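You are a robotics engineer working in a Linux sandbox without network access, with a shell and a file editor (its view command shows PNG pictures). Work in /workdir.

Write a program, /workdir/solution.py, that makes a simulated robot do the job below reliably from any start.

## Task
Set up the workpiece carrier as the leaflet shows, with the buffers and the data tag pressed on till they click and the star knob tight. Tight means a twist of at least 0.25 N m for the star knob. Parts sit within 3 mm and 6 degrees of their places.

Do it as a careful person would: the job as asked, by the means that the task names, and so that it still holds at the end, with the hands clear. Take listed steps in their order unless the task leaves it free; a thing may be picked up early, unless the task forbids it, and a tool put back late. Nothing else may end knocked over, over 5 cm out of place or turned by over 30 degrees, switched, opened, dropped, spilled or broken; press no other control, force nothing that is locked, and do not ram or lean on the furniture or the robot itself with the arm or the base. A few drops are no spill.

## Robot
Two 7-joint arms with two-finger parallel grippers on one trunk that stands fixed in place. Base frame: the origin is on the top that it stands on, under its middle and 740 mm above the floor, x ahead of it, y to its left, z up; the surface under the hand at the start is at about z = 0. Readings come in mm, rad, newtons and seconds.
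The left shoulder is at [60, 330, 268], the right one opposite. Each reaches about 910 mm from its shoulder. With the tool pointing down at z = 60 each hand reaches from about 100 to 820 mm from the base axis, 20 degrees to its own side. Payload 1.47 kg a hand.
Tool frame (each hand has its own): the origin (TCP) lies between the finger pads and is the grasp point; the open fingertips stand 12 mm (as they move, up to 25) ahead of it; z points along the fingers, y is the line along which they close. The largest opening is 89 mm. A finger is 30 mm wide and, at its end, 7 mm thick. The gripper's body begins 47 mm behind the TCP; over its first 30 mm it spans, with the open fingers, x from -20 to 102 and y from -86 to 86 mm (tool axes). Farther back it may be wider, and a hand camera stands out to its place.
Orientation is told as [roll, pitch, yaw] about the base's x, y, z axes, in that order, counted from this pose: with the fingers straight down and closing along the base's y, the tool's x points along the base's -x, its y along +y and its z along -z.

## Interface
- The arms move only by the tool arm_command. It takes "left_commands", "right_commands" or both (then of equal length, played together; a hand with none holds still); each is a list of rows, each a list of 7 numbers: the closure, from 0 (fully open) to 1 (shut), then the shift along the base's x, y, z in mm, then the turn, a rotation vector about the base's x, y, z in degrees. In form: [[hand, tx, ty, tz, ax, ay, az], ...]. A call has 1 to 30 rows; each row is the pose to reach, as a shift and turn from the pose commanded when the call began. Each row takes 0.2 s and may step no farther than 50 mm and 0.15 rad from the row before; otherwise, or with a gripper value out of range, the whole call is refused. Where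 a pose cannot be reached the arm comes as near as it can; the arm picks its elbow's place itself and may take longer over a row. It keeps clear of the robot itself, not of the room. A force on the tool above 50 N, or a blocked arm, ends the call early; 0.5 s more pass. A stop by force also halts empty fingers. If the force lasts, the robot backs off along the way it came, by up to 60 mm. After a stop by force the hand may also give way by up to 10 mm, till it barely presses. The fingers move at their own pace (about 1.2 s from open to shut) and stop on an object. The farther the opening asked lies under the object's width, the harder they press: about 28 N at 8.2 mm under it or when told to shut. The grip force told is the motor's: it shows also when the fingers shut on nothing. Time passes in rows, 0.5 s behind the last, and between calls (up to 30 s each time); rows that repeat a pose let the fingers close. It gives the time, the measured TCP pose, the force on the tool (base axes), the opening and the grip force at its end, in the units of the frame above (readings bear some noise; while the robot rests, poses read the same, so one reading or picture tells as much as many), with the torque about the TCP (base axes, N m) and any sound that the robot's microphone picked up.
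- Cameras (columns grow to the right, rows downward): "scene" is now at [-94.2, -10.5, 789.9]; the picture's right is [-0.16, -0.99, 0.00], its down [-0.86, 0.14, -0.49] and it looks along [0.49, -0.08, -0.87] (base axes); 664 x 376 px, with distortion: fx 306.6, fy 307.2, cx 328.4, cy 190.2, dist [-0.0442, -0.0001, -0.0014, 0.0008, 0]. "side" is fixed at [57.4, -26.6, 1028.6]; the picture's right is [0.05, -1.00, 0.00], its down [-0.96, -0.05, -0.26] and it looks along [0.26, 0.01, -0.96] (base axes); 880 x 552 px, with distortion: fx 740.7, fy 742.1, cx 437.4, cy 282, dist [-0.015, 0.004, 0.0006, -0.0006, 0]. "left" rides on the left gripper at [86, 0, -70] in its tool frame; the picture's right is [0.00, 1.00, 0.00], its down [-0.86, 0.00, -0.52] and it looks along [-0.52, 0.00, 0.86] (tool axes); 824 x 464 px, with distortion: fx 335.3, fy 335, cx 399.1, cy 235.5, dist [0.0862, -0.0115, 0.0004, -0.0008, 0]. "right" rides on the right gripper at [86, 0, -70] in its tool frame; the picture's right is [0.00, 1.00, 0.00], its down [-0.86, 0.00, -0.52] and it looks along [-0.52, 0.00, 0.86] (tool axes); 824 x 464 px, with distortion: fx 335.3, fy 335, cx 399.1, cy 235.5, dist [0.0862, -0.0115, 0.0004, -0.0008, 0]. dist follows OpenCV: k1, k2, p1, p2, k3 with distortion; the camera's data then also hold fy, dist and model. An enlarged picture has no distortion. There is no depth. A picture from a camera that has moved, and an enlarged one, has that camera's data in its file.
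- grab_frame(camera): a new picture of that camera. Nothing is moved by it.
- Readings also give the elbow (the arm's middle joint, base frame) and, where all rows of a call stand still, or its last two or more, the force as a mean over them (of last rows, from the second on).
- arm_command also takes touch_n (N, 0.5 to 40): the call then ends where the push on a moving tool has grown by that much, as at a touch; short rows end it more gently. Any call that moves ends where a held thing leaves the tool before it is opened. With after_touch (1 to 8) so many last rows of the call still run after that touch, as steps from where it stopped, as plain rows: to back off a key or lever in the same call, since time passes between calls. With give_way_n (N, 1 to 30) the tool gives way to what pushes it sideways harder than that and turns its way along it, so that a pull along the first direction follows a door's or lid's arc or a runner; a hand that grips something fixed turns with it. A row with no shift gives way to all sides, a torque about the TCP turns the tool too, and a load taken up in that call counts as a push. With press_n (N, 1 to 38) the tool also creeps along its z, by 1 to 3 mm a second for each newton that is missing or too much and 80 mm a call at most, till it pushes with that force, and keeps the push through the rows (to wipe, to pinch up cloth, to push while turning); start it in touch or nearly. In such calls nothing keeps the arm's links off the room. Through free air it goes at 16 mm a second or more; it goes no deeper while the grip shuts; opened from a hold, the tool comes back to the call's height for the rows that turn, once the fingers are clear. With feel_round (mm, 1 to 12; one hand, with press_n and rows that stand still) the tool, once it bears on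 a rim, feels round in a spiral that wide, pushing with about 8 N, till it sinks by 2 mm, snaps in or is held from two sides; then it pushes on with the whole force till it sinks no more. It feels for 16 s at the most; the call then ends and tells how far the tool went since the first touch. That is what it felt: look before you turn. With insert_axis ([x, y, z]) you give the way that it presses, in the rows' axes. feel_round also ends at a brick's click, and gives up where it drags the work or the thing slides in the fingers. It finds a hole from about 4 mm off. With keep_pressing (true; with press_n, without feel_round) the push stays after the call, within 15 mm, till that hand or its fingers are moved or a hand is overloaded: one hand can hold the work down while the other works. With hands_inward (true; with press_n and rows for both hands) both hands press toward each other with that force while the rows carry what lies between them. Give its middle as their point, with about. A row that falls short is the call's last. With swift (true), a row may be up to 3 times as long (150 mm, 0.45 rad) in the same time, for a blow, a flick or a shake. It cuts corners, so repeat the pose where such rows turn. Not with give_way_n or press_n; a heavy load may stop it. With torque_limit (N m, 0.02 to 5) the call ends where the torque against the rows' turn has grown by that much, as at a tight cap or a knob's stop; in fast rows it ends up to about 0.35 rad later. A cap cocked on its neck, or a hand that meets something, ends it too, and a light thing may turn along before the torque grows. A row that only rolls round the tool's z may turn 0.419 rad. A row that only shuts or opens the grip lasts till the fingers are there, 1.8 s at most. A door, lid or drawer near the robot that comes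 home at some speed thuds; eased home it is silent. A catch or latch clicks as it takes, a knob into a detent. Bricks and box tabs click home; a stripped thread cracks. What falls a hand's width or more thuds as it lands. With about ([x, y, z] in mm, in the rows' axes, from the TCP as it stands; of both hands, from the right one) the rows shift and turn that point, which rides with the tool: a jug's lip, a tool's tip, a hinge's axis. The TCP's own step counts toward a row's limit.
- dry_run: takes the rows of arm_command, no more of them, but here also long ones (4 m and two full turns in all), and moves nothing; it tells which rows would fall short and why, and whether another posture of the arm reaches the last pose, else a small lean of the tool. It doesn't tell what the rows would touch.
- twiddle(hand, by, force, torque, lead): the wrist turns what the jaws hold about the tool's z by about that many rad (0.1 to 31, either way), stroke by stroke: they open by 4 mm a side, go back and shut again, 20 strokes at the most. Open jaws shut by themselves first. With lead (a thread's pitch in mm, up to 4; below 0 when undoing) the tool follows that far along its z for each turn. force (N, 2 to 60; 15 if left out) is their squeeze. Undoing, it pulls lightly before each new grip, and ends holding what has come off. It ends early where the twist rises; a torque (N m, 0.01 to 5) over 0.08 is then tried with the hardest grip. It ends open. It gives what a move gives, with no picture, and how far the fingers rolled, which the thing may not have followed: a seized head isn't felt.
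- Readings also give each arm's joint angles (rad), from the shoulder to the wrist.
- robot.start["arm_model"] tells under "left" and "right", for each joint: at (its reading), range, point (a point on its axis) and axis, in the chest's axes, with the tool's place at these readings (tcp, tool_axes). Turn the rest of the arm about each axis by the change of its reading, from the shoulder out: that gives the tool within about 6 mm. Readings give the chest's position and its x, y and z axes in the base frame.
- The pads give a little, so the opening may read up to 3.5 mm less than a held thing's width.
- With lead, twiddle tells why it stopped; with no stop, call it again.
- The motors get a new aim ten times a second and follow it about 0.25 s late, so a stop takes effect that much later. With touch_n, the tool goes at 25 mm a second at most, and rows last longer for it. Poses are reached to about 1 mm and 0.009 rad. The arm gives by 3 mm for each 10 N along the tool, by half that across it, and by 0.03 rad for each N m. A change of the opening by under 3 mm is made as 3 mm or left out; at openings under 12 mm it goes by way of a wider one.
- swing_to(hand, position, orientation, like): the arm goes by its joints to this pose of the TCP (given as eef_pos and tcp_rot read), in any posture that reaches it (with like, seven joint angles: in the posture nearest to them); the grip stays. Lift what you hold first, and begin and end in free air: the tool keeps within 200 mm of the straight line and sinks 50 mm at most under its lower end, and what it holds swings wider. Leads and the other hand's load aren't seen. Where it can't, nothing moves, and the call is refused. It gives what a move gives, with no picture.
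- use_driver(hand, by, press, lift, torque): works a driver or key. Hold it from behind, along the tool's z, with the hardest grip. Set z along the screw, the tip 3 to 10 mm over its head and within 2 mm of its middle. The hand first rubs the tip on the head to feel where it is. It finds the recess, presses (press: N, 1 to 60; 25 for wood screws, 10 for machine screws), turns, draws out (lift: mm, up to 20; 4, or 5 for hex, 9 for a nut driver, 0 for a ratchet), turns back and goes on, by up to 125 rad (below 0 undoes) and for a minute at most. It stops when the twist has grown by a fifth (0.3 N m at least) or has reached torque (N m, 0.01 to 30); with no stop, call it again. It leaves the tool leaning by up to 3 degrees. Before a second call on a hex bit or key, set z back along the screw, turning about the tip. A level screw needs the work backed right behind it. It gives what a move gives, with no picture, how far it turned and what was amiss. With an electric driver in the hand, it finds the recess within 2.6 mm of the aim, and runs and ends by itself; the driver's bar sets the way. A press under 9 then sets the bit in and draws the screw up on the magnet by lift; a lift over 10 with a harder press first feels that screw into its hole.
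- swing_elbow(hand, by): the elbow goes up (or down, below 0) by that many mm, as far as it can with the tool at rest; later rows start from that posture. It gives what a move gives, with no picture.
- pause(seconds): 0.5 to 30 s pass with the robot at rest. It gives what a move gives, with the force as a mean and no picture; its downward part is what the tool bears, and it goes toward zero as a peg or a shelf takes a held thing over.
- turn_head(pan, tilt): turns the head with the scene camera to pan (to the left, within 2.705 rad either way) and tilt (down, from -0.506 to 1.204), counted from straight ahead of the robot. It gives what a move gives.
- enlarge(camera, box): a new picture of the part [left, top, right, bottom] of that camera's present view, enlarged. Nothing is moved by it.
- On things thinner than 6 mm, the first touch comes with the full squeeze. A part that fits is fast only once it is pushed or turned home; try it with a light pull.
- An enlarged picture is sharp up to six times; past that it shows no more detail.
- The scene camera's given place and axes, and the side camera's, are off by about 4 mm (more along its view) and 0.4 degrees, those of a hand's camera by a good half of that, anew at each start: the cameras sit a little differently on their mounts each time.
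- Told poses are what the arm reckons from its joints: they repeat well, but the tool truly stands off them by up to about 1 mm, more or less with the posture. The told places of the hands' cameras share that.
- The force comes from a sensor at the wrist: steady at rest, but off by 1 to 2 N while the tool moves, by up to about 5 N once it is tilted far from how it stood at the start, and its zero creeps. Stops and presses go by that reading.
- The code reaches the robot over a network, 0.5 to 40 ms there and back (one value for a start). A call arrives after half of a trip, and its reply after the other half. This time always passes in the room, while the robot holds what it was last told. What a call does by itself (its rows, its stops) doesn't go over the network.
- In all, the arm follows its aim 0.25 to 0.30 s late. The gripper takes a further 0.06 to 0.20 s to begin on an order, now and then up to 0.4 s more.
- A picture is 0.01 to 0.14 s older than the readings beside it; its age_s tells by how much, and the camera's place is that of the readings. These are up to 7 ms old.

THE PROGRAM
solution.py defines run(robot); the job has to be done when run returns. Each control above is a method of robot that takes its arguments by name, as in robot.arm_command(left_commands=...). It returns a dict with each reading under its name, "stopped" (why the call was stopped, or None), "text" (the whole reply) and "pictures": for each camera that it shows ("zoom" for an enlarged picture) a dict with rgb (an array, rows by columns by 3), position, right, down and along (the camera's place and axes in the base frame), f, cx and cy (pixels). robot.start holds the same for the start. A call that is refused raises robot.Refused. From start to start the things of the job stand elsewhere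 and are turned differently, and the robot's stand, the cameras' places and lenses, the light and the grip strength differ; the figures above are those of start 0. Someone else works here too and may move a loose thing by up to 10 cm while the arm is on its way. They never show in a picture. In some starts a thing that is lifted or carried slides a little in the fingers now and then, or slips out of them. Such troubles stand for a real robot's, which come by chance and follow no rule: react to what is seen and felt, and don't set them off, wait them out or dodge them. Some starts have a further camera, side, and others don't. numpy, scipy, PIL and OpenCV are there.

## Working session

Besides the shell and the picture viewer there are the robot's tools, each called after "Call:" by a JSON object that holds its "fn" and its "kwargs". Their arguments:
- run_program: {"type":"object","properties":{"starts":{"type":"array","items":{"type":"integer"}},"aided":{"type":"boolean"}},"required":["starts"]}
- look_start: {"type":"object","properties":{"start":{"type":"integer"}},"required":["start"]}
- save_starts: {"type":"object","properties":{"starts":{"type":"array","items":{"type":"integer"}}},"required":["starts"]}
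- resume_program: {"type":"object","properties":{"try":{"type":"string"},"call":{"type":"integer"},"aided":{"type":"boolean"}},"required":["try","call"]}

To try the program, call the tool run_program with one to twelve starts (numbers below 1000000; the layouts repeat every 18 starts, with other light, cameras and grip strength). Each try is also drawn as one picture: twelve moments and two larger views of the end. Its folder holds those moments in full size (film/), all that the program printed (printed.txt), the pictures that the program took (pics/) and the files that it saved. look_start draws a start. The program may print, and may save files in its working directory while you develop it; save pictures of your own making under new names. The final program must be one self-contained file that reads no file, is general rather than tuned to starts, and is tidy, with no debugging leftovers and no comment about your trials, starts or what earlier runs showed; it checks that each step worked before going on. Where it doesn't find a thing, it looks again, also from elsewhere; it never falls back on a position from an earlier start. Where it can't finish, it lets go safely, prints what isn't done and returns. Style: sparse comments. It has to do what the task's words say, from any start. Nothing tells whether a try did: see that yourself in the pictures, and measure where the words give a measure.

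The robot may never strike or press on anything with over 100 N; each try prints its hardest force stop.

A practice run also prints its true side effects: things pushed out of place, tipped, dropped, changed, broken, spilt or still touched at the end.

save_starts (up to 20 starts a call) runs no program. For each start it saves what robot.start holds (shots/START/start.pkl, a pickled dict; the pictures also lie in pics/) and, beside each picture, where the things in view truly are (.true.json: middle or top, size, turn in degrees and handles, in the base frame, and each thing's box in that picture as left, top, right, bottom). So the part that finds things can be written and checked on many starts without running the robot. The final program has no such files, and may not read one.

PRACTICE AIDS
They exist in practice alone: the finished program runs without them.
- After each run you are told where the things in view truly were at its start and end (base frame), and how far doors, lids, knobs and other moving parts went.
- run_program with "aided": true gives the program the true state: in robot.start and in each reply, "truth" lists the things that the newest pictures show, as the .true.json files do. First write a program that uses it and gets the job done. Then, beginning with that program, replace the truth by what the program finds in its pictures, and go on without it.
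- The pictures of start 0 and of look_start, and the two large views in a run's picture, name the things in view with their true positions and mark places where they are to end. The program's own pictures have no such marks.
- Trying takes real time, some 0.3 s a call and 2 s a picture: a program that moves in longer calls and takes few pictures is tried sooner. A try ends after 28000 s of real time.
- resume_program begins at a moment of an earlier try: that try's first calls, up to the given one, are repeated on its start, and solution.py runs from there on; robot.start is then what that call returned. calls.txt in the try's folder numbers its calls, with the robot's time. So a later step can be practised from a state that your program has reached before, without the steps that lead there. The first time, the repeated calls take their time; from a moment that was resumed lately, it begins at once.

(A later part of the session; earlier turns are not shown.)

```bash
cd /workdir && cat src/c_motion.py
```

```text
# ---------------------------------------------------------------- arms

OPEN = 88.9
CAMERA = pose([86, 0, -70], turn_y(-31.1) @ turn_z(90))


class Trouble(Exception):
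    """A step did not work; the job may still go on after a fresh look."""


def fingertip(gap):
    """How far the fingertips stand ahead of the TCP."""
    return np.sqrt(55 ** 2 - (35.5 - (OPEN - gap) / 2) ** 2) - 29.7


@functools.lru_cache(None)
def gripper_pieces(gap):
    """Points on the pieces of the gripper in the tool frame, and the extra room that each piece needs."""
    tip, inner = fingertip(gap), gap / 2
    pieces = []
    for out, back, front, width, spacing, margin in ((7.5, 20, 0, 15.5, 4, 0), (11, 38, 20, 16, 6, 0.5),
                                                     (22, 52, 38, 16, 8, 1.5), (42, 100, 52, 16, 12, 3)):
        piece = box_surface((-width, inner, tip - back), (width, inner + out, tip - front), spacing)
        pieces.append((np.vstack([piece, piece * [1, -1, 1]]), margin))
    return pieces + [(box_surface((-38, -52, -150), (38, 52, -75), 15), 5),
                     (box_surface((66, -16, -115), (103, 16, -48), 10), 4),
                     (box_surface((-48, -48, -290), (48, 48, -150), 24), 10)]


@functools.lru_cache(None)
def part_cloud(kind):
    if kind == 'nest':
        return box_surface((-90, -24, 0), (90, 24, 16), 8)
    return np.vstack([circle(24) * r + UP * z for r, z in PROFILES[kind]])


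class Room:
    """The free space above the table and between some solids."""

    def __init__(self, solids):
        self.solids = solids
        centres = np.reshape([T[:3, 3] for T, _, _ in solids], (-1, 3))
        extents = np.reshape([np.abs(T[:3, :3]) @ half for T, half, _ in solids], (-1, 3))
        self.low, self.high = centres - extents, centres + extents

    def around(self, points, most=25):
        """The least distance from a cloud of points, or from each of several, to anything."""
        least = np.minimum(points[..., 2].min(-1), most)
        flat = points.reshape(-1, 3)
        apart = np.maximum(self.low - flat.max(0), flat.min(0) - self.high).max(1)
        for k in np.nonzero(apart < least.max())[0]:
            least = np.minimum(least, distance(points, self.solids[k]).min(-1))
        return least

    def clearance(self, T, gap, most=25):
        """The least distance from the gripper to anything."""
        for points, margin in gripper_pieces(round(gap)):
            most = self.around(apply(T, points), most + margin) - margin
            if most < 0:
                break
        return most


def swing_and_spin(R):
    swing = turn_onto(-UP, R[:, 2])
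    return rotvec(swing), np.radians(heading(swing.T @ R @ DOWN))


class Chain:
    """Kinematics of one arm."""

    def __init__(self, model, chest):
        self.zero, self.range = np.array(model['at']), np.array(model['range'])
        self.points, self.axes = np.array(model['point']) + chest, unit(model['axis'])
        self.solved = {}
        self.tool = pose(np.array(model['tcp']) + chest,
                         Rotation.from_matrix(np.array(model['tool_axes']).T).as_matrix())

    def forward(self, q):
        R, t, points, axes = np.eye(3), np.zeros(3), [], []
        for point, axis, angle in zip(self.points, self.axes, q - self.zero):
            points.append(R @ point + t)
            axes.append(R @ axis)
            R = R @ rot(axis * angle)
            t = points[-1] - R @ point
        return pose(t, R) @ self.tool, np.array(points), np.array(axes)

    def bearing(self, T):
        wrist = T[:3, 3] - 200 * T[:3, 2] - self.points[0]
        return np.arctan2(wrist[1], wrist[0])

    def solve(self, T):
        """Joint angles that reach T, or a pose close to it, with the elbow up; None if there are none."""
        key = np.round(T[:3] / [0.04, 0.04, 0.04, 20]).astype(int).tobytes()
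        if key not in self.solved:
            self.solved[key] = self.search(T)
        return self.solved[key]

    def search(self, T):
        sense, bearing = self.axes[0, 2], self.bearing(T)
        roll = wrap(swing_and_spin(T[:3, :3])[1] - np.pi - bearing)
        q = np.array([sense * bearing, -0.1, 0, 2.4, 0, 0.9, -sense * roll])
        weight = np.array([1, 1, 0.3, 1, 1, 1, 1])
        for _ in range(20):
            now, points, axes = self.forward(q)
            error = np.r_[(T[:3, 3] - now[:3, 3]) / 300, rotvec(T[:3, :3] @ now[:3, :3].T)]
            if np.abs(error).max() < 5e-3:
                q[6] = wrap(q[6])
                inside = (q > self.range[:, 0] + 0.03) & (q < self.range[:, 1] + [-0.03, -0.03, -0.03, 0.06, -0.03, -0.03, 0])
                return q if inside[:6].all() else None
            J = np.vstack([np.cross(axes, now[:3, 3] - points).T / 300, axes.T]) * weight
            step = weight * (J.T @ np.linalg.solve(J @ J.T + 1e-3 * np.eye(6), error))
            q += step * min(1, 0.4 / np.abs(step).max())
        return None


class Hand:
    def __init__(self, cell, name):
        self.cell, self.name = cell, name
        self.side = 1 if name == 'left' else -1
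        start = cell.robot.start
        self.chain = Chain(start['arm_model'][name], np.array(start['chest position']))
        self.opening = OPEN
        self.held = None
        self.grip = None
        self.origin = None
        self.raised_at = None
        self.mount = np.eye(4)
        self.mat = None

    def reading(self, what):
        return np.array(self.cell.reply[f'{self.name}_{what}'], float)

    @property
    def T(self):
        R = Rotation.from_euler('xyz', self.reading('tcp_rot')).as_matrix()
        return pose(self.reading('eef_pos'), R @ DOWN)

    @property
    def gap(self):
        return float(self.reading('finger_gap'))

    def holds(self):
        return self.gap > self.opening + 3

    def rows(self, poses):
        now, rows, last = self.T, [], np.zeros(3)
        for T in poses:
            v = rotvec(T[:3, :3] @ now[:3, :3].T)
            last = min((v, v - 2 * np.pi * unit(v)), key=lambda option: norm(option - last))
            rows.append([1 - self.opening / OPEN, *map(float, T[:3, 3] - now[:3, 3]), *map(float, np.degrees(last))])
        return rows

    def command(self, rows, **options):
        reply = self.cell.call('arm_command', **{self.name + '_commands': rows}, **options)
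        return reply['stopped']

    def line(self, start, end, spin=None, step=None):
        """Poses along a straight line; spin is the turn about the tool's axis, the short way if None."""
        step = step or (20 if self.held else 40)
        (swing0, spin0), (swing1, spin1) = swing_and_spin(start[:3, :3]), swing_and_spin(end[:3, :3])
        spin = wrap(spin1 - spin0) if spin is None else spin
        shift = end[:3, 3] - start[:3, 3]
        count = int(max(norm(shift) / step, (norm(swing1 - swing0) + abs(spin)) / 0.135)) + 1
        return [pose(start[:3, 3] + t * shift,
                     rot(swing0 + t * (swing1 - swing0)) @ rot(UP * (spin0 + t * spin)) @ DOWN)
                for t in np.arange(1, count + 1) / count]

    def legs(self, corners):
        return [T for a, b in zip(corners, corners[1:]) for T in self.line(a, b)]

    def follow(self, poses):
        """Tells whether the tool has arrived."""
        for first in range(0, len(poses), 21):
            stretch = poses[first:first + 21]
            stopped = self.command(self.rows(stretch))
            if stopped:
                raise Trouble(f'{self.name} hand {stopped}')
            left = inverse(self.T) @ stretch[-1]
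            if norm(left[:3, 3]) > 4 or norm(rotvec(left[:3, :3])) > 0.04:
                return False
        return True

    def move(self, T):
        if not self.follow(self.line(self.T, T)):
            raise Trouble(f'the {self.name} hand fell short')

    def shift(self, by, step=25.0, **options):
        """Moves by that much, whatever the tool bears; tells why the move was stopped."""
        count = min(int(norm(by) / step) + 1, 30)
        return self.command([[1 - self.opening / OPEN, *map(float, by * (k + 1) / count), 0, 0, 0] for k in range(count)], **options)

    def set_opening(self, opening):
        self.opening = float(np.clip(opening, 0, OPEN))
        self.shift(np.zeros(3))

    def in_reach(self, poses):
        picked = poses[::-1][::int(np.ceil(len(poses) / 30))][::-1]
        try:
            return 'fall short' not in self.cell.ask('dry_run', **{self.name + '_commands': self.rows(picked)})['text']
        except Trouble:
            return False

    def strain(self, T):
        """How awkward the arm's posture at T is; infinite where T is out of reach."""
        q = self.chain.solve(T)
        if q is None:
            return np.inf
        if Room(self.cell.backdrop()).around(self.chain.forward(q)[1][3:6], 70) < 60:
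            return np.inf
        crowded = max(230 - norm(backed(T, 150)[:2, 3] - [60, -330 * self.side]), 0) / 25
        return crowded + np.maximum([abs(q[6]) - 2.6, abs(q[6]) - 2.9, q[3] - 2.8, 0.9 - q[3], 0.45 - q[5]], 0) @ [6, 25, 7, 3, 10]

    def effort(self, T):
        strain = self.strain(T)
        if np.isinf(strain):
            return strain
        roll = abs(self.chain.solve(T)[6] - self.reading('joint angles')[6])
        return strain + 0.2 * roll + norm(T[:3, 3] - self.T[:3, 3]) / 500

    def spin_to(self, T):
        """The turn about the tool's axis that leads to T without passing the last joint's stop."""
        q = self.chain.solve(T)
        spins = []
        for where, joint in ((self.T, self.reading('joint angles')[6]), (T, 0 if q is None else q[6])):
            guess = np.pi + self.chain.bearing(where) + self.side * joint
            spins.append(guess + wrap(swing_and_spin(where[:3, :3])[1] - guess))
        return spins[1] - spins[0]

    def clearance(self, T, room):
        least = room.clearance(T, max(self.gap, self.opening), 14)
        return room.around(apply(T @ self.grip, part_cloud(self.held.kind)), least) if self.held else least

    def is_free(self, start, end, spin, room, needed):
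        return all(self.clearance(T, room) >= needed(T) for T in self.line(start, end, spin, step=15))

    def ways(self, goal):
        """Paths to the goal that keep clear of things: out to some level, across and in. The most direct first."""
        start, room = self.T, self.cell.room()
        ends = [(T[:3, 3], self.clearance(T, room) - 2) for T in (start, goal)]
        spins = [self.spin_to(goal)]
        if abs(spins[0]) > np.pi + 0.5:
            spins.append(wrap(spins[0]))

        def needed(T):
            return min(12, *[clear + norm(T[:3, 3] - at) / 4 for at, clear in ends])

        def exits(T, level):
            inward = ([320, 120 * self.side, 0] - T[:3, 3]) * [1, 1, 0]
            overs = (shifted(T, aside + UP * max(level - T[2, 3], 0)) for aside in (0, inward / 2, inward, *circle(8) * 80))
            return list(itertools.islice((over for over in overs if self.is_free(T, over, None, room, needed)), 3))

        if norm(goal[:2, 3] - start[:2, 3]) < 70 and self.is_free(start, goal, spins[0], room, lambda T: min(12, ends[0][1], ends[1][1])):
            yield self.line(start, goal, spins[0])

        def crossings(level):
            return (leg for leg in itertools.product(exits(start, level), exits(goal, level), spins)
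                    if self.is_free(*leg, room, needed))

        levels = functools.lru_cache(None)(crossings)
        for level in (105, 140, 200, 320) * 6:
            for out, over, spin in itertools.islice(levels(level), 3):
                legs = (start, out, None), (out, over, spin), (over, goal, None)
                yield [T for leg in legs if leg[2] is not None or not np.allclose(*leg[:2]) for T in self.line(*leg)]

    def raise_elbow(self):
        q = self.chain.solve(self.T)
        if q is not None and self.raised_at != self.T.round(1).tolist():
            elbow, best = (self.chain.forward(angles)[1][3] for angles in (self.reading('joint angles'), q))
            if norm(best - elbow) > 90 and best[2] > elbow[2] + 10:
                with contextlib.suppress(Trouble):
                    self.cell.call('swing_elbow', hand=self.name, by=float(best[2] - elbow[2]))
                log('elbow', self.name, elbow.round(), best.round(), self.chain.forward(self.reading('joint angles'))[1][3].round()) #DEV
                self.raised_at = self.T.round(1).tolist()

    def route(self, goal, then=()):
        """A free path to the goal from which the poses in then can be reached too, or None."""
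        self.raise_elbow()
        onward = self.legs([goal, *then])
        paths = itertools.islice(self.ways(goal), 50 if self.held else 7)
        return next((path for path in paths if self.in_reach(path + onward)), None)

    def go(self, goal, then=()):
        for _ in range(2):
            path = self.route(goal, then)
            if not path or self.follow(path):
                return bool(path)
        return False

    def rise(self):
        """Goes high above the table without turning; in a tight spot, first back along the fingers."""
        room = self.cell.room()
        needed = min(self.clearance(self.T, room) - 2, 12)
        for out in (backed(self.T, by) for by in (0, 60, 120, 180)):
            path = self.legs([self.T, out, shifted(out, UP * max(340 - out[2, 3], 0))])
            if all(self.clearance(T, room) >= needed for T in path) and self.in_reach(path) and self.follow(path):
                return
        self.move(shifted(self.T, UP * (340 - self.T[2, 3])))

    def swing(self, T):
        """Goes by the joints to a pose high above the table, into the elbow-up posture."""
        if self.T[2, 3] < 320:
            self.rise()
        with warnings.catch_warnings():
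            warnings.simplefilter('ignore')
            angles = Rotation.from_matrix(T[:3, :3] @ DOWN).as_euler('xyz')
        self.cell.call('swing_to', hand=self.name, position=T[:3, 3].tolist(), orientation=angles.tolist(),
                       like=self.chain.solve(T).tolist())

    def park(self):
        goal = pose([300, 470 * self.side, 340], tool(180 + 30 * self.side))
        if norm(self.T[:3, 3] - goal[:3, 3]) > 10:
            if not self.go(goal):
                self.swing(goal)
            self.raise_elbow()
            if abs(self.reading('joint angles')[2]) > 1.8:
                with contextlib.suppress(Trouble):
                    self.swing(goal)
                log('unflip', self.name, self.reading('joint angles')) #DEV
```

```bash
cd /workdir && cat src/g_cell.py
```

```text
# ---------------------------------------------------------------- looking

# Poses from which a hand sees its half of the table: x, y, z, bearing and lean; each round looks from elsewhere.
SURVEYS = [((335, 290, 380, 180, 19), (255, 135, 390, 0, 12)),
           ((345, 400, 385, 180, 24), (290, 140, 390, 0, 5)),
           ((330, 170, 385, 180, 22), (300, 380, 390, 0, 10))]
PLATE_KINDS = ('carrier', 'board B', 'board A')


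def zoom_box(T, point, zoom):
    """The part of a hand camera's picture that lies round the point."""
    local = apply(inverse(T @ CAMERA), point)
    ray = local[:2] / local[2]
    half = np.array([412, 232]) / zoom
    middle = np.clip([399, 235] + 335 * ray * (1 + 0.08 * ray @ ray), half, [824, 464] - half)
    return [int(value) for value in np.r_[middle - half, middle + half]]


def view_pose(eye, point, yaw):
    """A pose of the tool whose camera, at eye, has the point well clear of the fingers; None if it would not."""
    sight = turn_z(-yaw) @ (point - eye)
    R = tool(yaw, np.clip(23 - np.degrees(np.arctan2(sight[0], -sight[2])), 0, 55))
    T = pose(eye - R @ CAMERA[:3, 3], R)
    x, y, z = apply(inverse(T @ CAMERA), point)
    return T if abs(x) < 0.7 * z and -0.45 * z < y < 0.02 * z else None


class Cell:
    """The robot and what it knows of the things on the table."""

    def __init__(self, robot):
        self.robot, self.reply = robot, robot.start
        self.things, self.clutter, self.ruled_out, self.tried, self.stations, self.nudged = [], [], [], [], [], []
        self.fast = False
        self.bare = None
        self.rounds = itertools.cycle(SURVEYS)
        self.hands = Hand(self, 'left'), Hand(self, 'right')

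    def ask(self, name, **arguments):
        try:
            reply = getattr(self.robot, name)(**arguments)
        except self.robot.Refused as refusal:
            raise Trouble(f'{name} was refused: {refusal}')
        heard = ' '.join(line for line in reply['text'].splitlines() if line.startswith('heard'))
        for sound in re.findall('snap|click|pop', heard):
            self.fast = sound != 'pop'
        return reply

    def call(self, name, **arguments):
        self.reply = self.ask(name, **arguments)
        return self.reply

    def first(self, kind):
        return next((thing for thing in self.things if thing.kind == kind), None)

    def others(self, but=None):
        return [thing for thing in self.things if thing is not but and all(thing is not hand.held for hand in self.hands)]

    def solids(self, but=None):
        return ROBOT_SOLIDS + self.clutter + self.backdrop()[:1] + solids_of(self.others(but))

    def room(self, but=None):
        return Room(KEEP_OFF + self.solids(but))

    def backdrop(self):
        """The wall, taken to stand right behind the leaflet, and the leaflet."""
        leaflet = self.first('leaflet')
        return [box((leaflet.T[0, 3] + 250, 0, 500), (100, 3000, 1000)), *leaflet.solids()] if leaflet else []

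    def fitted(self):
        return [thing for thing in self.things if thing.seat is not None]

    def bare_mat(self, but):
        bare = self.bare.copy()
        for solid in solids_of(thing for thing in self.others(but) if thing.kind in KIT):
            bare &= distance(AREA * [1, 1, 0] + UP * solid[0][2, 3], solid) > 0
        return bare

    def move_carrier(self, T):
        self.first('carrier').T = T
        for thing in self.fitted():
            thing.T = T @ thing.seat

    def use(self, hand):
        for other in self.hands:
            if other is not hand:
                other.park()

    def picture(self, hand, box):
        reply = self.ask('enlarge', camera=hand.name, box=box)
        return View(reply['pictures']['zoom'], hand, hand.T, hand.gap)

    def close_up(self, hand, point, zoom):
        return self.picture(hand, zoom_box(hand.T, point, zoom))

    def look(self, hand, point, zoom, earlier=(), high=250, out=140, yaws=(180, 135, 225, 90, 270)):
        """Goes and takes a picture of the point, from another side than the earlier ones; None if it cannot."""
        options, solids, room = [], self.solids(), self.room()
        for bearing in circle(12):
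            eye = point * [1, 1, 0] + out * bearing + UP * high
            if any(angle_between(bearing, (view.eye - point) * [1, 1, 0]) < 80 for view in earlier):
                continue
            blocked = hidden(point + circle(8) * 12, eye, [s for s in solids if distance(point, s) > 3], 0).mean()
            for T in (view_pose(eye, point, yaw) for yaw in yaws):
                if T is not None and room.clearance(T, OPEN) > 20:
                    options.append((hand.effort(T) + 2 * blocked, T))
        for cost, T in sorted(options, key=rating)[:6]:
            if np.isfinite(cost) and hand.go(T):
                return self.close_up(hand, point, zoom)
        return None

    def overview(self):
        views = []
        for hand, poses in zip(self.hands, [next(self.rounds)] * 2):
            own = []
            if self.things:
                self.use(hand)
            for x, y, z, yaw, lean in poses:
                T = pose([x, y * hand.side, z], tool(yaw, lean))
                if not (self.things or own) or not hand.go(T):
                    hand.swing(T)
                hand.raise_elbow()
                own.append(self.picture(hand, [100, 0, 700, 338]))
            if hand.mat is None:
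                hand.mat = np.mean([mat_colour(view) for view in own], 0)
            views += own
            hand.park()
        return views

    def map_table(self):
        """Finds the flat things, the leaflet and the clutter, and calibrates the cameras on them."""
        views = []
        for _ in SURVEYS:
            views += self.overview()
            flats = []
            for kind in ('nest', *PLATE_KINDS):
                flats += filter(None, [find_flat(kind, views, flats)])
            plates, leaflet = [thing for thing in flats if thing.kind != 'nest'], find_leaflet(views, solids_of(flats))
            if leaflet and sum(plate.score > 0.36 for plate in plates) == 3:
                break
        if len(plates) < 3 or not leaflet:
            raise Trouble('the carrier, a board or the leaflet is not in sight')
        self.things = flats + leaflet
        calibrate(views + self.carrier_views(), plates, (8, 6, 4, 3, 2, 1.5, 1))
        self.clutter, self.bare = find_clutter(views, self.things)
        return views

    def survey(self):
        """Looks over the whole table for everything that is not yet fitted."""
        if self.bare is None:
            self.things = []
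            views = self.map_table()
        else:
            views = self.overview()
            for kind in ('nest', *PLATE_KINDS):
                known, flats = self.first(kind), [t for t in self.things if t.kind in PLATES and t.kind != kind and t.seat is None]
                if known not in self.fitted():
                    found = find_flat(kind, views, flats, known, self.fitted() * (kind == 'carrier'))
                    self.things = [thing for thing in [*self.things, found] if thing and thing is not known]
        remembered = [thing for thing in self.things if thing.kind in PROFILES and thing.seat is None]
        self.things = [thing for thing in self.things if thing not in remembered]
        for thing in self.things:
            if thing.kind in PLATES and thing.seat is None and thing.score > 0.3:
                refine(thing, views, (5, 3, 2, 1.5), UPRIGHT if thing.kind == 'nest' else FLAT, self.solids(but=thing))
        self.move_carrier(self.first('carrier').T)
        for thing in remembered:
            thing.score = min(thing.score, 22)
        wanted = {kind: count - sum(thing.kind == kind for thing in self.fitted()) for kind, count in KIT.items()}
        self.things += find_parts(views, wanted, self.things, self.clutter, self.ruled_out, remembered)

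    def carrier_views(self):
        middle, views = apply(self.first('carrier').T, UP * PLATE_TOP), []
        for hand in self.hands:
            own = []
            for yaws in ((180,), (90 * hand.side, 60 * hand.side)):
                own += filter(None, [self.look(hand, middle, 1.2, own, 270, 80, yaws)])
            views += own
            hand.park()
        return views

    def further_view(self, thing, views):
        for hand in sorted(self.hands, key=lambda hand: -hand.side * thing.centre[1]):
            self.use(hand)
            view = self.look(hand, thing.centre, 1.4 if thing.kind == 'nest' else 2.6, views)
            if view:
                return [view]
        return []

    def inspect(self, thing):
        """Looks at a loose thing from side after side, till its pose is beyond doubt, and corrects it."""
        views, others = self.further_view(thing, []), self.others(but=thing)
        for _ in range(3):
            views += self.further_view(thing, views)
            best, *rest = identify(thing, views, others, self.clutter)
            log('inspect', thing.kind, thing.centre, [v.n for v in views], [(o.kind, round(o.tilt), round(o.score)) for o in [best, *rest[:3]]], best.centre) #DEV
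            if best.kind != thing.kind or best.score < 15:
                break
            rivals = [other for other in rest if other.kind != best.kind or angle_between(other.axis, best.axis) > 25
                      or other.kind == 'nest' and other.T[:3, 0] @ best.T[:3, 0] < 0]
            moved, thing.T = norm(best.centre - thing.centre), best.T
            if moved < 25 and best.score > max([DOUBTFUL] + [rival.score + 9 for rival in rivals]):
                break
        if best.kind != thing.kind or best.score < 28:
            self.things.remove(thing)
            self.ruled_out.append(thing)
            raise Trouble(f'the {thing.kind} is not where it was seen')
        thing.T, thing.score = settle(best, views, solids_of(others)).T, best.score
        afloat = apply(thing.T, part_cloud(thing.kind))[:, 2].min() - ground_level(thing.centre, others)
        if abs(afloat) < 1.5:
            thing.T = shifted(thing.T, -UP * afloat)
        log_views('inspect', views, [thing], thing.centre) #DEV
        return views
```

```bash
cd /workdir && cat src/h_job.py
```

```text
# ---------------------------------------------------------------- the job

# The leaflet's steps: the part and its seat on the carrier.
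STEPS = ([('buffer', (*at, PLATE_TOP)) for at in STUDS] + [('tag', (*TAG_PEG, PLATE_TOP))]
         + [('bush', (*at, 6)) for at in BUSH_HOLES]
         + [('thin pin', (*BUSH_HOLES[0], 11)), ('thick pin', (*BUSH_HOLES[1], 11))]
         + [('nest', (0, 0, 41)), ('washer', (0, 0, 57)), ('knob', (0, 0, 65))])
# How high above its seat a part meets its post or hole, and how low it has to get to count as threaded on.
MEETS = {'buffer': 15, 'tag': 9, 'bush': 14, 'thin pin': 18, 'thick pin': 18, 'nest': 36, 'washer': 20, 'knob': 12}
ENTERED = {'buffer': 8, 'tag': 4, 'bush': 4, 'thin pin': 6, 'thick pin': 6, 'nest': 4, 'washer': 6, 'knob': 10.3}
HOVER = 18
PATIENCE = 9
FASTENED = ('buffer', 'tag', 'knob')
PRESS_N = (33, 40)
KNOB_TORQUE = 0.4
KNOB_LEVEL = STEPS[-1][1][2] + height('knob') + fingertip(40) - 13
THREAD_PITCH = 1.25


def pick(cell, thing, plan, views):
    hand = plan.hand
    view = cell.close_up(hand, thing.centre, 1.3 if thing.kind == 'nest' else 2.5)
    solids, before = cell.solids(but=thing), thing.T
    alone = refine(Thing(thing.kind, before), [view], (3, 2, 1), (2, 2, 0.5, 0.01, 0.01, 0.03), solids)
    share, length = edge_support(alone, [view], solids)
    log('pregrasp', view.n, round(share, 2), round(length), alone.centre - thing.centre) #DEV
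    log_views('pregrasp', [view], [alone], thing.centre) #DEV
    if share < 0.3 and length > 30:
        raise Trouble(f'the {thing.kind} has moved')
    settle(thing, views + [view], solids)
    goal = shifted(plan.pick, thing.centre - apply(before, UP * height(thing.kind) / 2))
    hand.move(backed(goal, APPROACH))
    stopped = hand.shift(goal[:3, 3] - hand.T[:3, 3], step=4, touch_n=7)
    log('  down', goal[:3, 3] - hand.T[:3, 3], bool(stopped), thing.centre, round(thing.tilt)) #DEV
    if (goal[:3, 3] - hand.T[:3, 3]) @ goal[:3, 2] > 2.5:
        raise Trouble(f'the fingers met something beside the {thing.kind}')
    if stopped:
        hand.shift(-goal[:3, 2])
    hand.set_opening(plan.grip.width - 9)
    log('  shut', hand.gap, plan.grip.width, hand.reading('wrist_force')) #DEV
    if not -5 < hand.gap - plan.grip.width < 3:
        raise Trouble(f'the {thing.kind} is not between the fingers')
    hand.held, hand.origin = thing, hand.T
    hand.grip = inverse(plan.grip.T @ pose(apply(inverse(goal), hand.T[:3, 3]) * [1, 0, 1]))
    if hand.shift(UP * 30, step=5, touch_n=15) or not hand.holds():
        raise Trouble(f'the {thing.kind} did not come along')


def let_go(hand, opening):
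    if hand.held:
        hand.held.T, hand.held.squeeze = hand.T @ hand.grip, 1.0
    hand.set_opening(opening)
    hand.held = None
    hand.shift(-APPROACH * hand.T[:3, 2])


def carry(hand, goal, then):
    if not hand.go(goal, then):
        hand.park()
        if not hand.go(goal, then):
            raise Trouble(f'there is no way to carry the {hand.held.kind}')
    hand.raise_elbow()
    if not hand.holds():
        raise Trouble(f'the {hand.held.kind} slipped out')


def set_down(hand, place):
    carry(hand, shifted(place, UP * 30), [place])
    stopped = hand.shift(-UP * 22, step=5, touch_n=5)
    if not stopped:
        stopped = hand.shift(place[:3, 3] - hand.T[:3, 3] - UP, step=1.2, touch_n=3)
    log('set down', place[:3, 3] - hand.T[:3, 3], bool(stopped), hand.reading('wrist_force')) #DEV
    let_go(hand, hand.gap + 11)


def track_carrier(cell, view, covers):
    """The carrier's pose as this view shows it, with the view's own error in height and slant."""
    known = cell.first('carrier').T
    carrier = refine(Thing('carrier', known), [view], (5, 3.5, 2.5, 1.5, 1, 0.8), (1.5, 1.5, 0.7, 0.0015, 0.0015, 0.01),
                     covers, cell.fitted())
    riders = [Thing(thing.kind, carrier.T @ thing.seat) for thing in cell.fitted()]
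    share, length = edge_support(carrier, [view], covers + solids_of(riders))
    log('carrier', view.n, round(share, 2), round(length), carrier.T[:3, 3] - known[:3, 3], round(heading(carrier.T) - heading(known), 2)) #DEV
    if share < 0.45 * length / (length + 10):
        raise Trouble('the carrier has moved')
    cell.move_carrier(pose(carrier.T[:3, 3] * [1, 1, 0], turn_z(heading(carrier.T))))
    return carrier.T


def measure_held(hand, view):
    """Finds the part between the fingers, where it may have slid or turned."""
    part, options = hand.held, []
    spin = 0.004 if part.kind in PLATES else 0.1
    for slid, tilt, freedom in [(0, 0, 0.004)] + [(slid, tilt, 0.15) for slid in (0, 6) for tilt in (0, -10, 10)]:
        option = Thing(part.kind, shifted(hand.T, -UP * slid) @ pose(R=turn_y(tilt)) @ hand.grip)
        option.squeeze = min((hand.gap + 0.8) / 38, 1) if part.kind == 'buffer' else 1
        refine(option, [view], (5, 3, 2, 1.3, 0.8), (2, 0.7, 2, 0.002, freedom, spin))
        options.append((edge_support(option, [view])[0] - 0.07 * bool(options), option))
    share, best = max(options, key=rating)
    log('in hand', round(share, 2), np.array([o[0] for o in options]), (inverse(hand.T) @ best.T - hand.grip)[:3, 3], round(best.tilt, 1)) #DEV
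    if share < 0.35:
        raise Trouble(f'the {part.kind} has shifted in the fingers')
    part.T, part.squeeze, hand.grip = best.T, best.squeeze, inverse(hand.T) @ best.T


def aim(cell, hand, seat):
    """Measures the held part and the carrier in one picture; gives the tool's pose with the part in its seat."""
    part = hand.held
    view = cell.close_up(hand, apply(hand.T @ hand.grip, UP * height(part.kind) / 2), 1.3)
    measure_held(hand, view)
    home = track_carrier(cell, view, part.solids()) @ seat
    log_views('aim', [view], [part, Thing('carrier', home @ inverse(seat))]) #DEV
    if part.kind in PROFILES:
        home = pose(home[:3, 3], turn_onto(part.axis, UP) @ part.T[:3, :3])
    return home @ inverse(hand.grip)


def lower(hand, goal, force):
    """Lowers the held part till it bears with that force; gives the height that is left to the goal."""
    stopped = hand.shift(UP * (goal[2, 3] - hand.T[2, 3] - 1.5), step=1.6, touch_n=force)
    log('  lower', force, hand.T[:3, 3] - goal[:3, 3], bool(stopped)) #DEV
    if not hand.holds():
        raise Trouble(f'the {hand.held.kind} slipped out')
    return hand.T[2, 3] - goal[2, 3]


def insert(cell, hand, seat):
    """Lowers the held part into its seat; where it meets the rim, aims anew and then probes round."""
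    kind, hover = hand.held.kind, hand.T
    for offsets in (np.zeros((1, 3)), np.zeros((1, 3)), circle(5) * 1.3, circle(8) * 2.4):
        goal = aim(cell, hand, seat)
        for offset in offsets:
            above = shifted(goal, UP * (MEETS[kind] + 4) + offset)
            hand.move(above)
            if norm(above[:2, 3] - hand.T[:2, 3]) > 0.4:
                hand.move(above)
            if any(lower(hand, goal, force) <= ENTERED[kind] for force in (6, 15)):
                return
            if hand.shift(UP * (above[2, 3] - hand.T[2, 3]), step=3, touch_n=15):
                raise Trouble(f'the {kind} is jammed')
        hand.shift(UP * (hover[2, 3] - hand.T[2, 3]))
    raise Trouble(f'the {kind} does not go into its seat')


def screw_on(cell, hand):
    """Turns the knob till the twist has risen; tells whether it has."""
    for _ in range(6):
        reply = cell.call('twiddle', hand=hand.name, by=31, force=25, torque=KNOB_TORQUE, lead=THREAD_PITCH)
        log('  twiddle', hand.T[:3, 3], reply['stopped']) #DEV
        hand.opening, hand.held = hand.gap, None
        if reply['stopped']:
            return 'torque asked' in reply['stopped']
        hand.shift(UP * min(KNOB_LEVEL - hand.T[2, 3], 0), step=3, touch_n=6)
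    return False


def check_seat(cell, hand, thing, seat):
    point = apply(cell.first('carrier').T @ seat, UP * height(thing.kind))
    steep = angle_between((hand.T @ CAMERA)[:3, 3] - point, UP) < 18
    view = steep and cell.look(hand, point, 1.6) or cell.close_up(hand, point, 1.3)
    thing.seat, solids = None, cell.solids(but=thing)
    home = track_carrier(cell, view, thing.solids()) @ seat

    def fitting(T):
        option = refine(Thing(thing.kind, T), [view], (3, 2, 1.2, 0.8), (0.1, 0.1, 5, 0.001, 0.001, 0.3), solids)
        share, length = edge_support(option, [view], solids)
        return (share - 0.3) * length, share, option

    allowed = ENTERED[thing.kind] if thing.kind in FASTENED and not cell.fast else 2.5
    guesses = itertools.product(np.arange(0, allowed, 3.5), range(0, 60 if thing.kind == 'knob' else 1, 15))
    score, share, seen = max((fitting(home @ pose(UP * lift, turn_z(spin))) for lift, spin in guesses),
                             key=lambda option: option[1])
    log('seat', thing.kind, round(share, 2), seen.T[:3, 3] - home[:3, 3], round(seen.tilt, 1)) #DEV
    log_views('seat', [view], [seen, cell.first('carrier')]) #DEV
    if share < 0.42 or not -2.5 < seen.T[2, 3] - home[2, 3] < allowed:
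        raise Trouble(f'the {thing.kind} is not in its seat')
    if thing.kind in REVERSAL and fitting(reversed_pose(seen))[0] > score + 3:
        raise Trouble(f'the {thing.kind} may be upside down')
    thing.seat, thing.T = seat, cell.first('carrier').T @ seat


def fit(cell, plan, seat):
    hand, thing = plan.hand, plan.hand.held
    carry(hand, shifted(plan.place, UP * (MEETS[thing.kind] + HOVER)), [plan.place])
    insert(cell, hand, seat)
    if thing.kind == 'knob':
        cell.fast = screw_on(cell, hand)
        thing.T = cell.first('carrier').T @ seat
    let_go(hand, max(hand.opening, hand.gap + 6, plan.grip.width + 6))
    check_seat(cell, hand, thing, seat)


def fasten(cell, thing):
    """Presses or screws home, with an empty hand, a part that sits on its post."""
    room = cell.room(but=thing)
    opening, reach = (56, fingertip(40) - 11) if thing.kind == 'knob' else (0, fingertip(0) + 3)
    poses = [pose(thing.T[:3, 3] + UP * (height(thing.kind) + reach), tool(yaw, lean)) for yaw in range(0, 360, 30)
             for lean in ((0,) if thing.kind == 'knob' else (0, -15, 15))]
    options = [(hand.effort(T) + tightness(T, [opening], room) + 8 * abs(T[2, 0]), hand, T) for hand in cell.hands for T in poses]
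    for cost, hand, T in sorted(options, key=rating)[:8]:
        cell.use(hand)
        hand.opening = opening
        if np.isfinite(cost) and hand.go(shifted(T, UP * 40), [T]):
            hand.set_opening(opening)
            known, seat = cell.first('carrier').T, thing.seat
            track_carrier(cell, cell.close_up(hand, thing.centre, 1.3), [])
            hand.move(shifted(cell.first('carrier').T @ inverse(known) @ T, UP * 12))
            if thing.kind == 'knob':
                hand.shift(-UP * 12, step=2, touch_n=6)
                cell.fast = screw_on(cell, hand)
            for force in PRESS_N if thing.kind != 'knob' else ():
                if not cell.fast:
                    hand.shift(-UP * 32, step=1.2, touch_n=force)
            log('  fasten', hand.T[:3, 3] - T[:3, 3], cell.fast) #DEV
            hand.shift(UP * APPROACH)
            hand.set_opening(70)
            return check_seat(cell, hand, thing, seat)
    raise Trouble(f'the {thing.kind} is out of reach')


def shove(cell, thing):
    for hand, pushed, T, travel in itertools.islice(shoves(cell, thing), 60):
        cell.use(hand)
        hand.opening = 0
        log('shove', hand.name, pushed.kind, T[:3, 3], T[:3, 2], travel) #DEV
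        if hand.go(backed(T, APPROACH), [T, shifted(T, travel)]):
            hand.set_opening(0)
            if hand.shift(T[:3, 3] - hand.T[:3, 3], step=3, touch_n=5) and norm(T[:3, 3] - hand.T[:3, 3]) > 3:
                raise Trouble(f'the fingers met something beside the {thing.kind}')
            hand.shift(travel, step=3, touch_n=8 if pushed is thing else 25)
            log('  shoved', hand.T[:3, 3] - T[:3, 3], cell.reply['stopped'], hand.reading('wrist_force')) #DEV
            pushed.T = shifted(pushed.T, (hand.T[:3, 3] - T[:3, 3]) * [1, 1, 0])
            hand.shift(-3 * unit(travel))
            let_go(hand, 0)
            if pushed is not thing:
                cell.nudged.append(pushed.kind)
                cell.survey()
            return
    raise Trouble(f'the {thing.kind} cannot be grasped')


def handle(cell, thing, seat):
    """Takes the thing to its seat, or one stage nearer to upright."""
    views, home = cell.inspect(thing), cell.first('carrier').T @ seat
    offset = inverse(home) @ thing.T
    if (thing.tilt < 8 and norm(offset[:2, 3]) < 3.5 and (thing.kind != 'nest' or offset[0, 0] > 0.99)
            and offset[2, 3] < (ENTERED[thing.kind] + 1 if thing.kind in FASTENED else 2.5)):
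        thing.seat = seat
        cell.fast &= thing.kind != 'knob' or offset[2, 3] < 2.5
        return
    for plan in plans(cell, thing, home):
        cell.use(plan.hand)
        plan.hand.opening = plan.opening
        above, onward = backed(plan.pick, APPROACH), [plan.pick, shifted(plan.pick, UP * 30)]
        log('plan', plan.hand.name, round(plan.cost, 2), 'b', plan.grip.lean, 'w', plan.grip.width, round(plan.opening - plan.grip.width), 'final' * (plan.station is None), plan.pick[:3, 2], plan.place[:3, 3].round(), plan.place[:3, 2]) #DEV
        if plan.hand.go(above, onward) and plan.hand.in_reach(plan.hand.legs([above, *onward])):
            cell.tried.append(plan)
            pick(cell, thing, plan, views)
            if plan.station is None:
                return fit(cell, plan, seat)
            set_down(plan.hand, plan.place)
            cell.stations.append(plan.station)
            return cell.tried.pop()
    shove(cell, thing)


def recover(cell):
    """Puts back what a hand still holds and takes the hands clear."""
    for hand in cell.hands:
        try:
            if hand.held and hand.holds():
                set_down(hand, hand.origin)
        except Trouble:
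            if hand.holds():
                hand.shift(-UP * 140, step=5, touch_n=4)
        if hand.held or hand.T[2, 3] < 110:
            let_go(hand, hand.gap + 10)


def presume_fallen(cell, thing, seat):
    """Takes a part that was last known in the air to have come straight down."""
    home = cell.first('carrier').T @ seat
    if norm((thing.centre - home[:3, 3])[:2]) < 6 and thing.tilt < 10:
        thing.T = home
    elif thing.centre[2] > 60:
        thing.T = shifted(thing.T, UP * (ground_level(thing.centre, cell.others(but=thing)) + 12 - thing.centre[2]))


def choose(cell, kind, home):
    """The part for this seat: one that is already there, or else the easiest loose one."""
    loose = [thing for thing in cell.things if thing.kind == kind and thing.seat is None]
    if not loose:
        cell.ruled_out = []
        raise Trouble(f'no {kind} is in sight')
    return min(loose, key=lambda thing: (norm((thing.centre - home[:3, 3])[:2]) > 25, thing.score < 25, thing.tilt // 10, -thing.score))


def do_step(cell, kind, seat):
    cell.fast, cell.tried, cell.ruled_out, cell.stations = False, [], [], []
    thing, troubles, stale = None, 0, cell.bare is None
    for _ in range(30):
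        try:
            if stale:
                cell.survey()
                log_things(cell) #DEV
                stale = False
            if thing is None or thing.seat is None:
                thing = choose(cell, kind, cell.first('carrier').T @ seat)
                handle(cell, thing, seat)
            if thing.seat is not None and kind in FASTENED and not cell.fast:
                fasten(cell, thing)
                if not cell.fast:
                    raise Trouble(f'the {kind} is not fast yet')
            if thing.seat is not None:
                return True
        except Trouble as trouble:
            print(f'{trouble}; looking again')
            log('TROUBLE', trouble) #DEV
            with contextlib.suppress(Trouble):
                recover(cell)
            if thing and thing.seat is None:
                presume_fallen(cell, thing, seat)
            troubles, stale = troubles + 1, True
            if troubles > PATIENCE:
                break
    return False


def run(robot):
    cell = Cell(robot)
    log_start(cell) #DEV
    for hand in cell.hands:
        with contextlib.suppress(Trouble):
            hand.move(pose([min(hand.T[0, 3], 400), hand.T[1, 3], 380], hand.T[:3, :3]))
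    for number, (kind, at) in enumerate(STEPS):
        log('=== step', number, kind); log_step(cell, number) #DEV
        if not do_step(cell, kind, pose(at)):
            print('not done:', ', '.join(kind for kind, _ in STEPS[number:]))
            break
    for hand in cell.hands:
        with contextlib.suppress(Trouble):
            hand.park()
```

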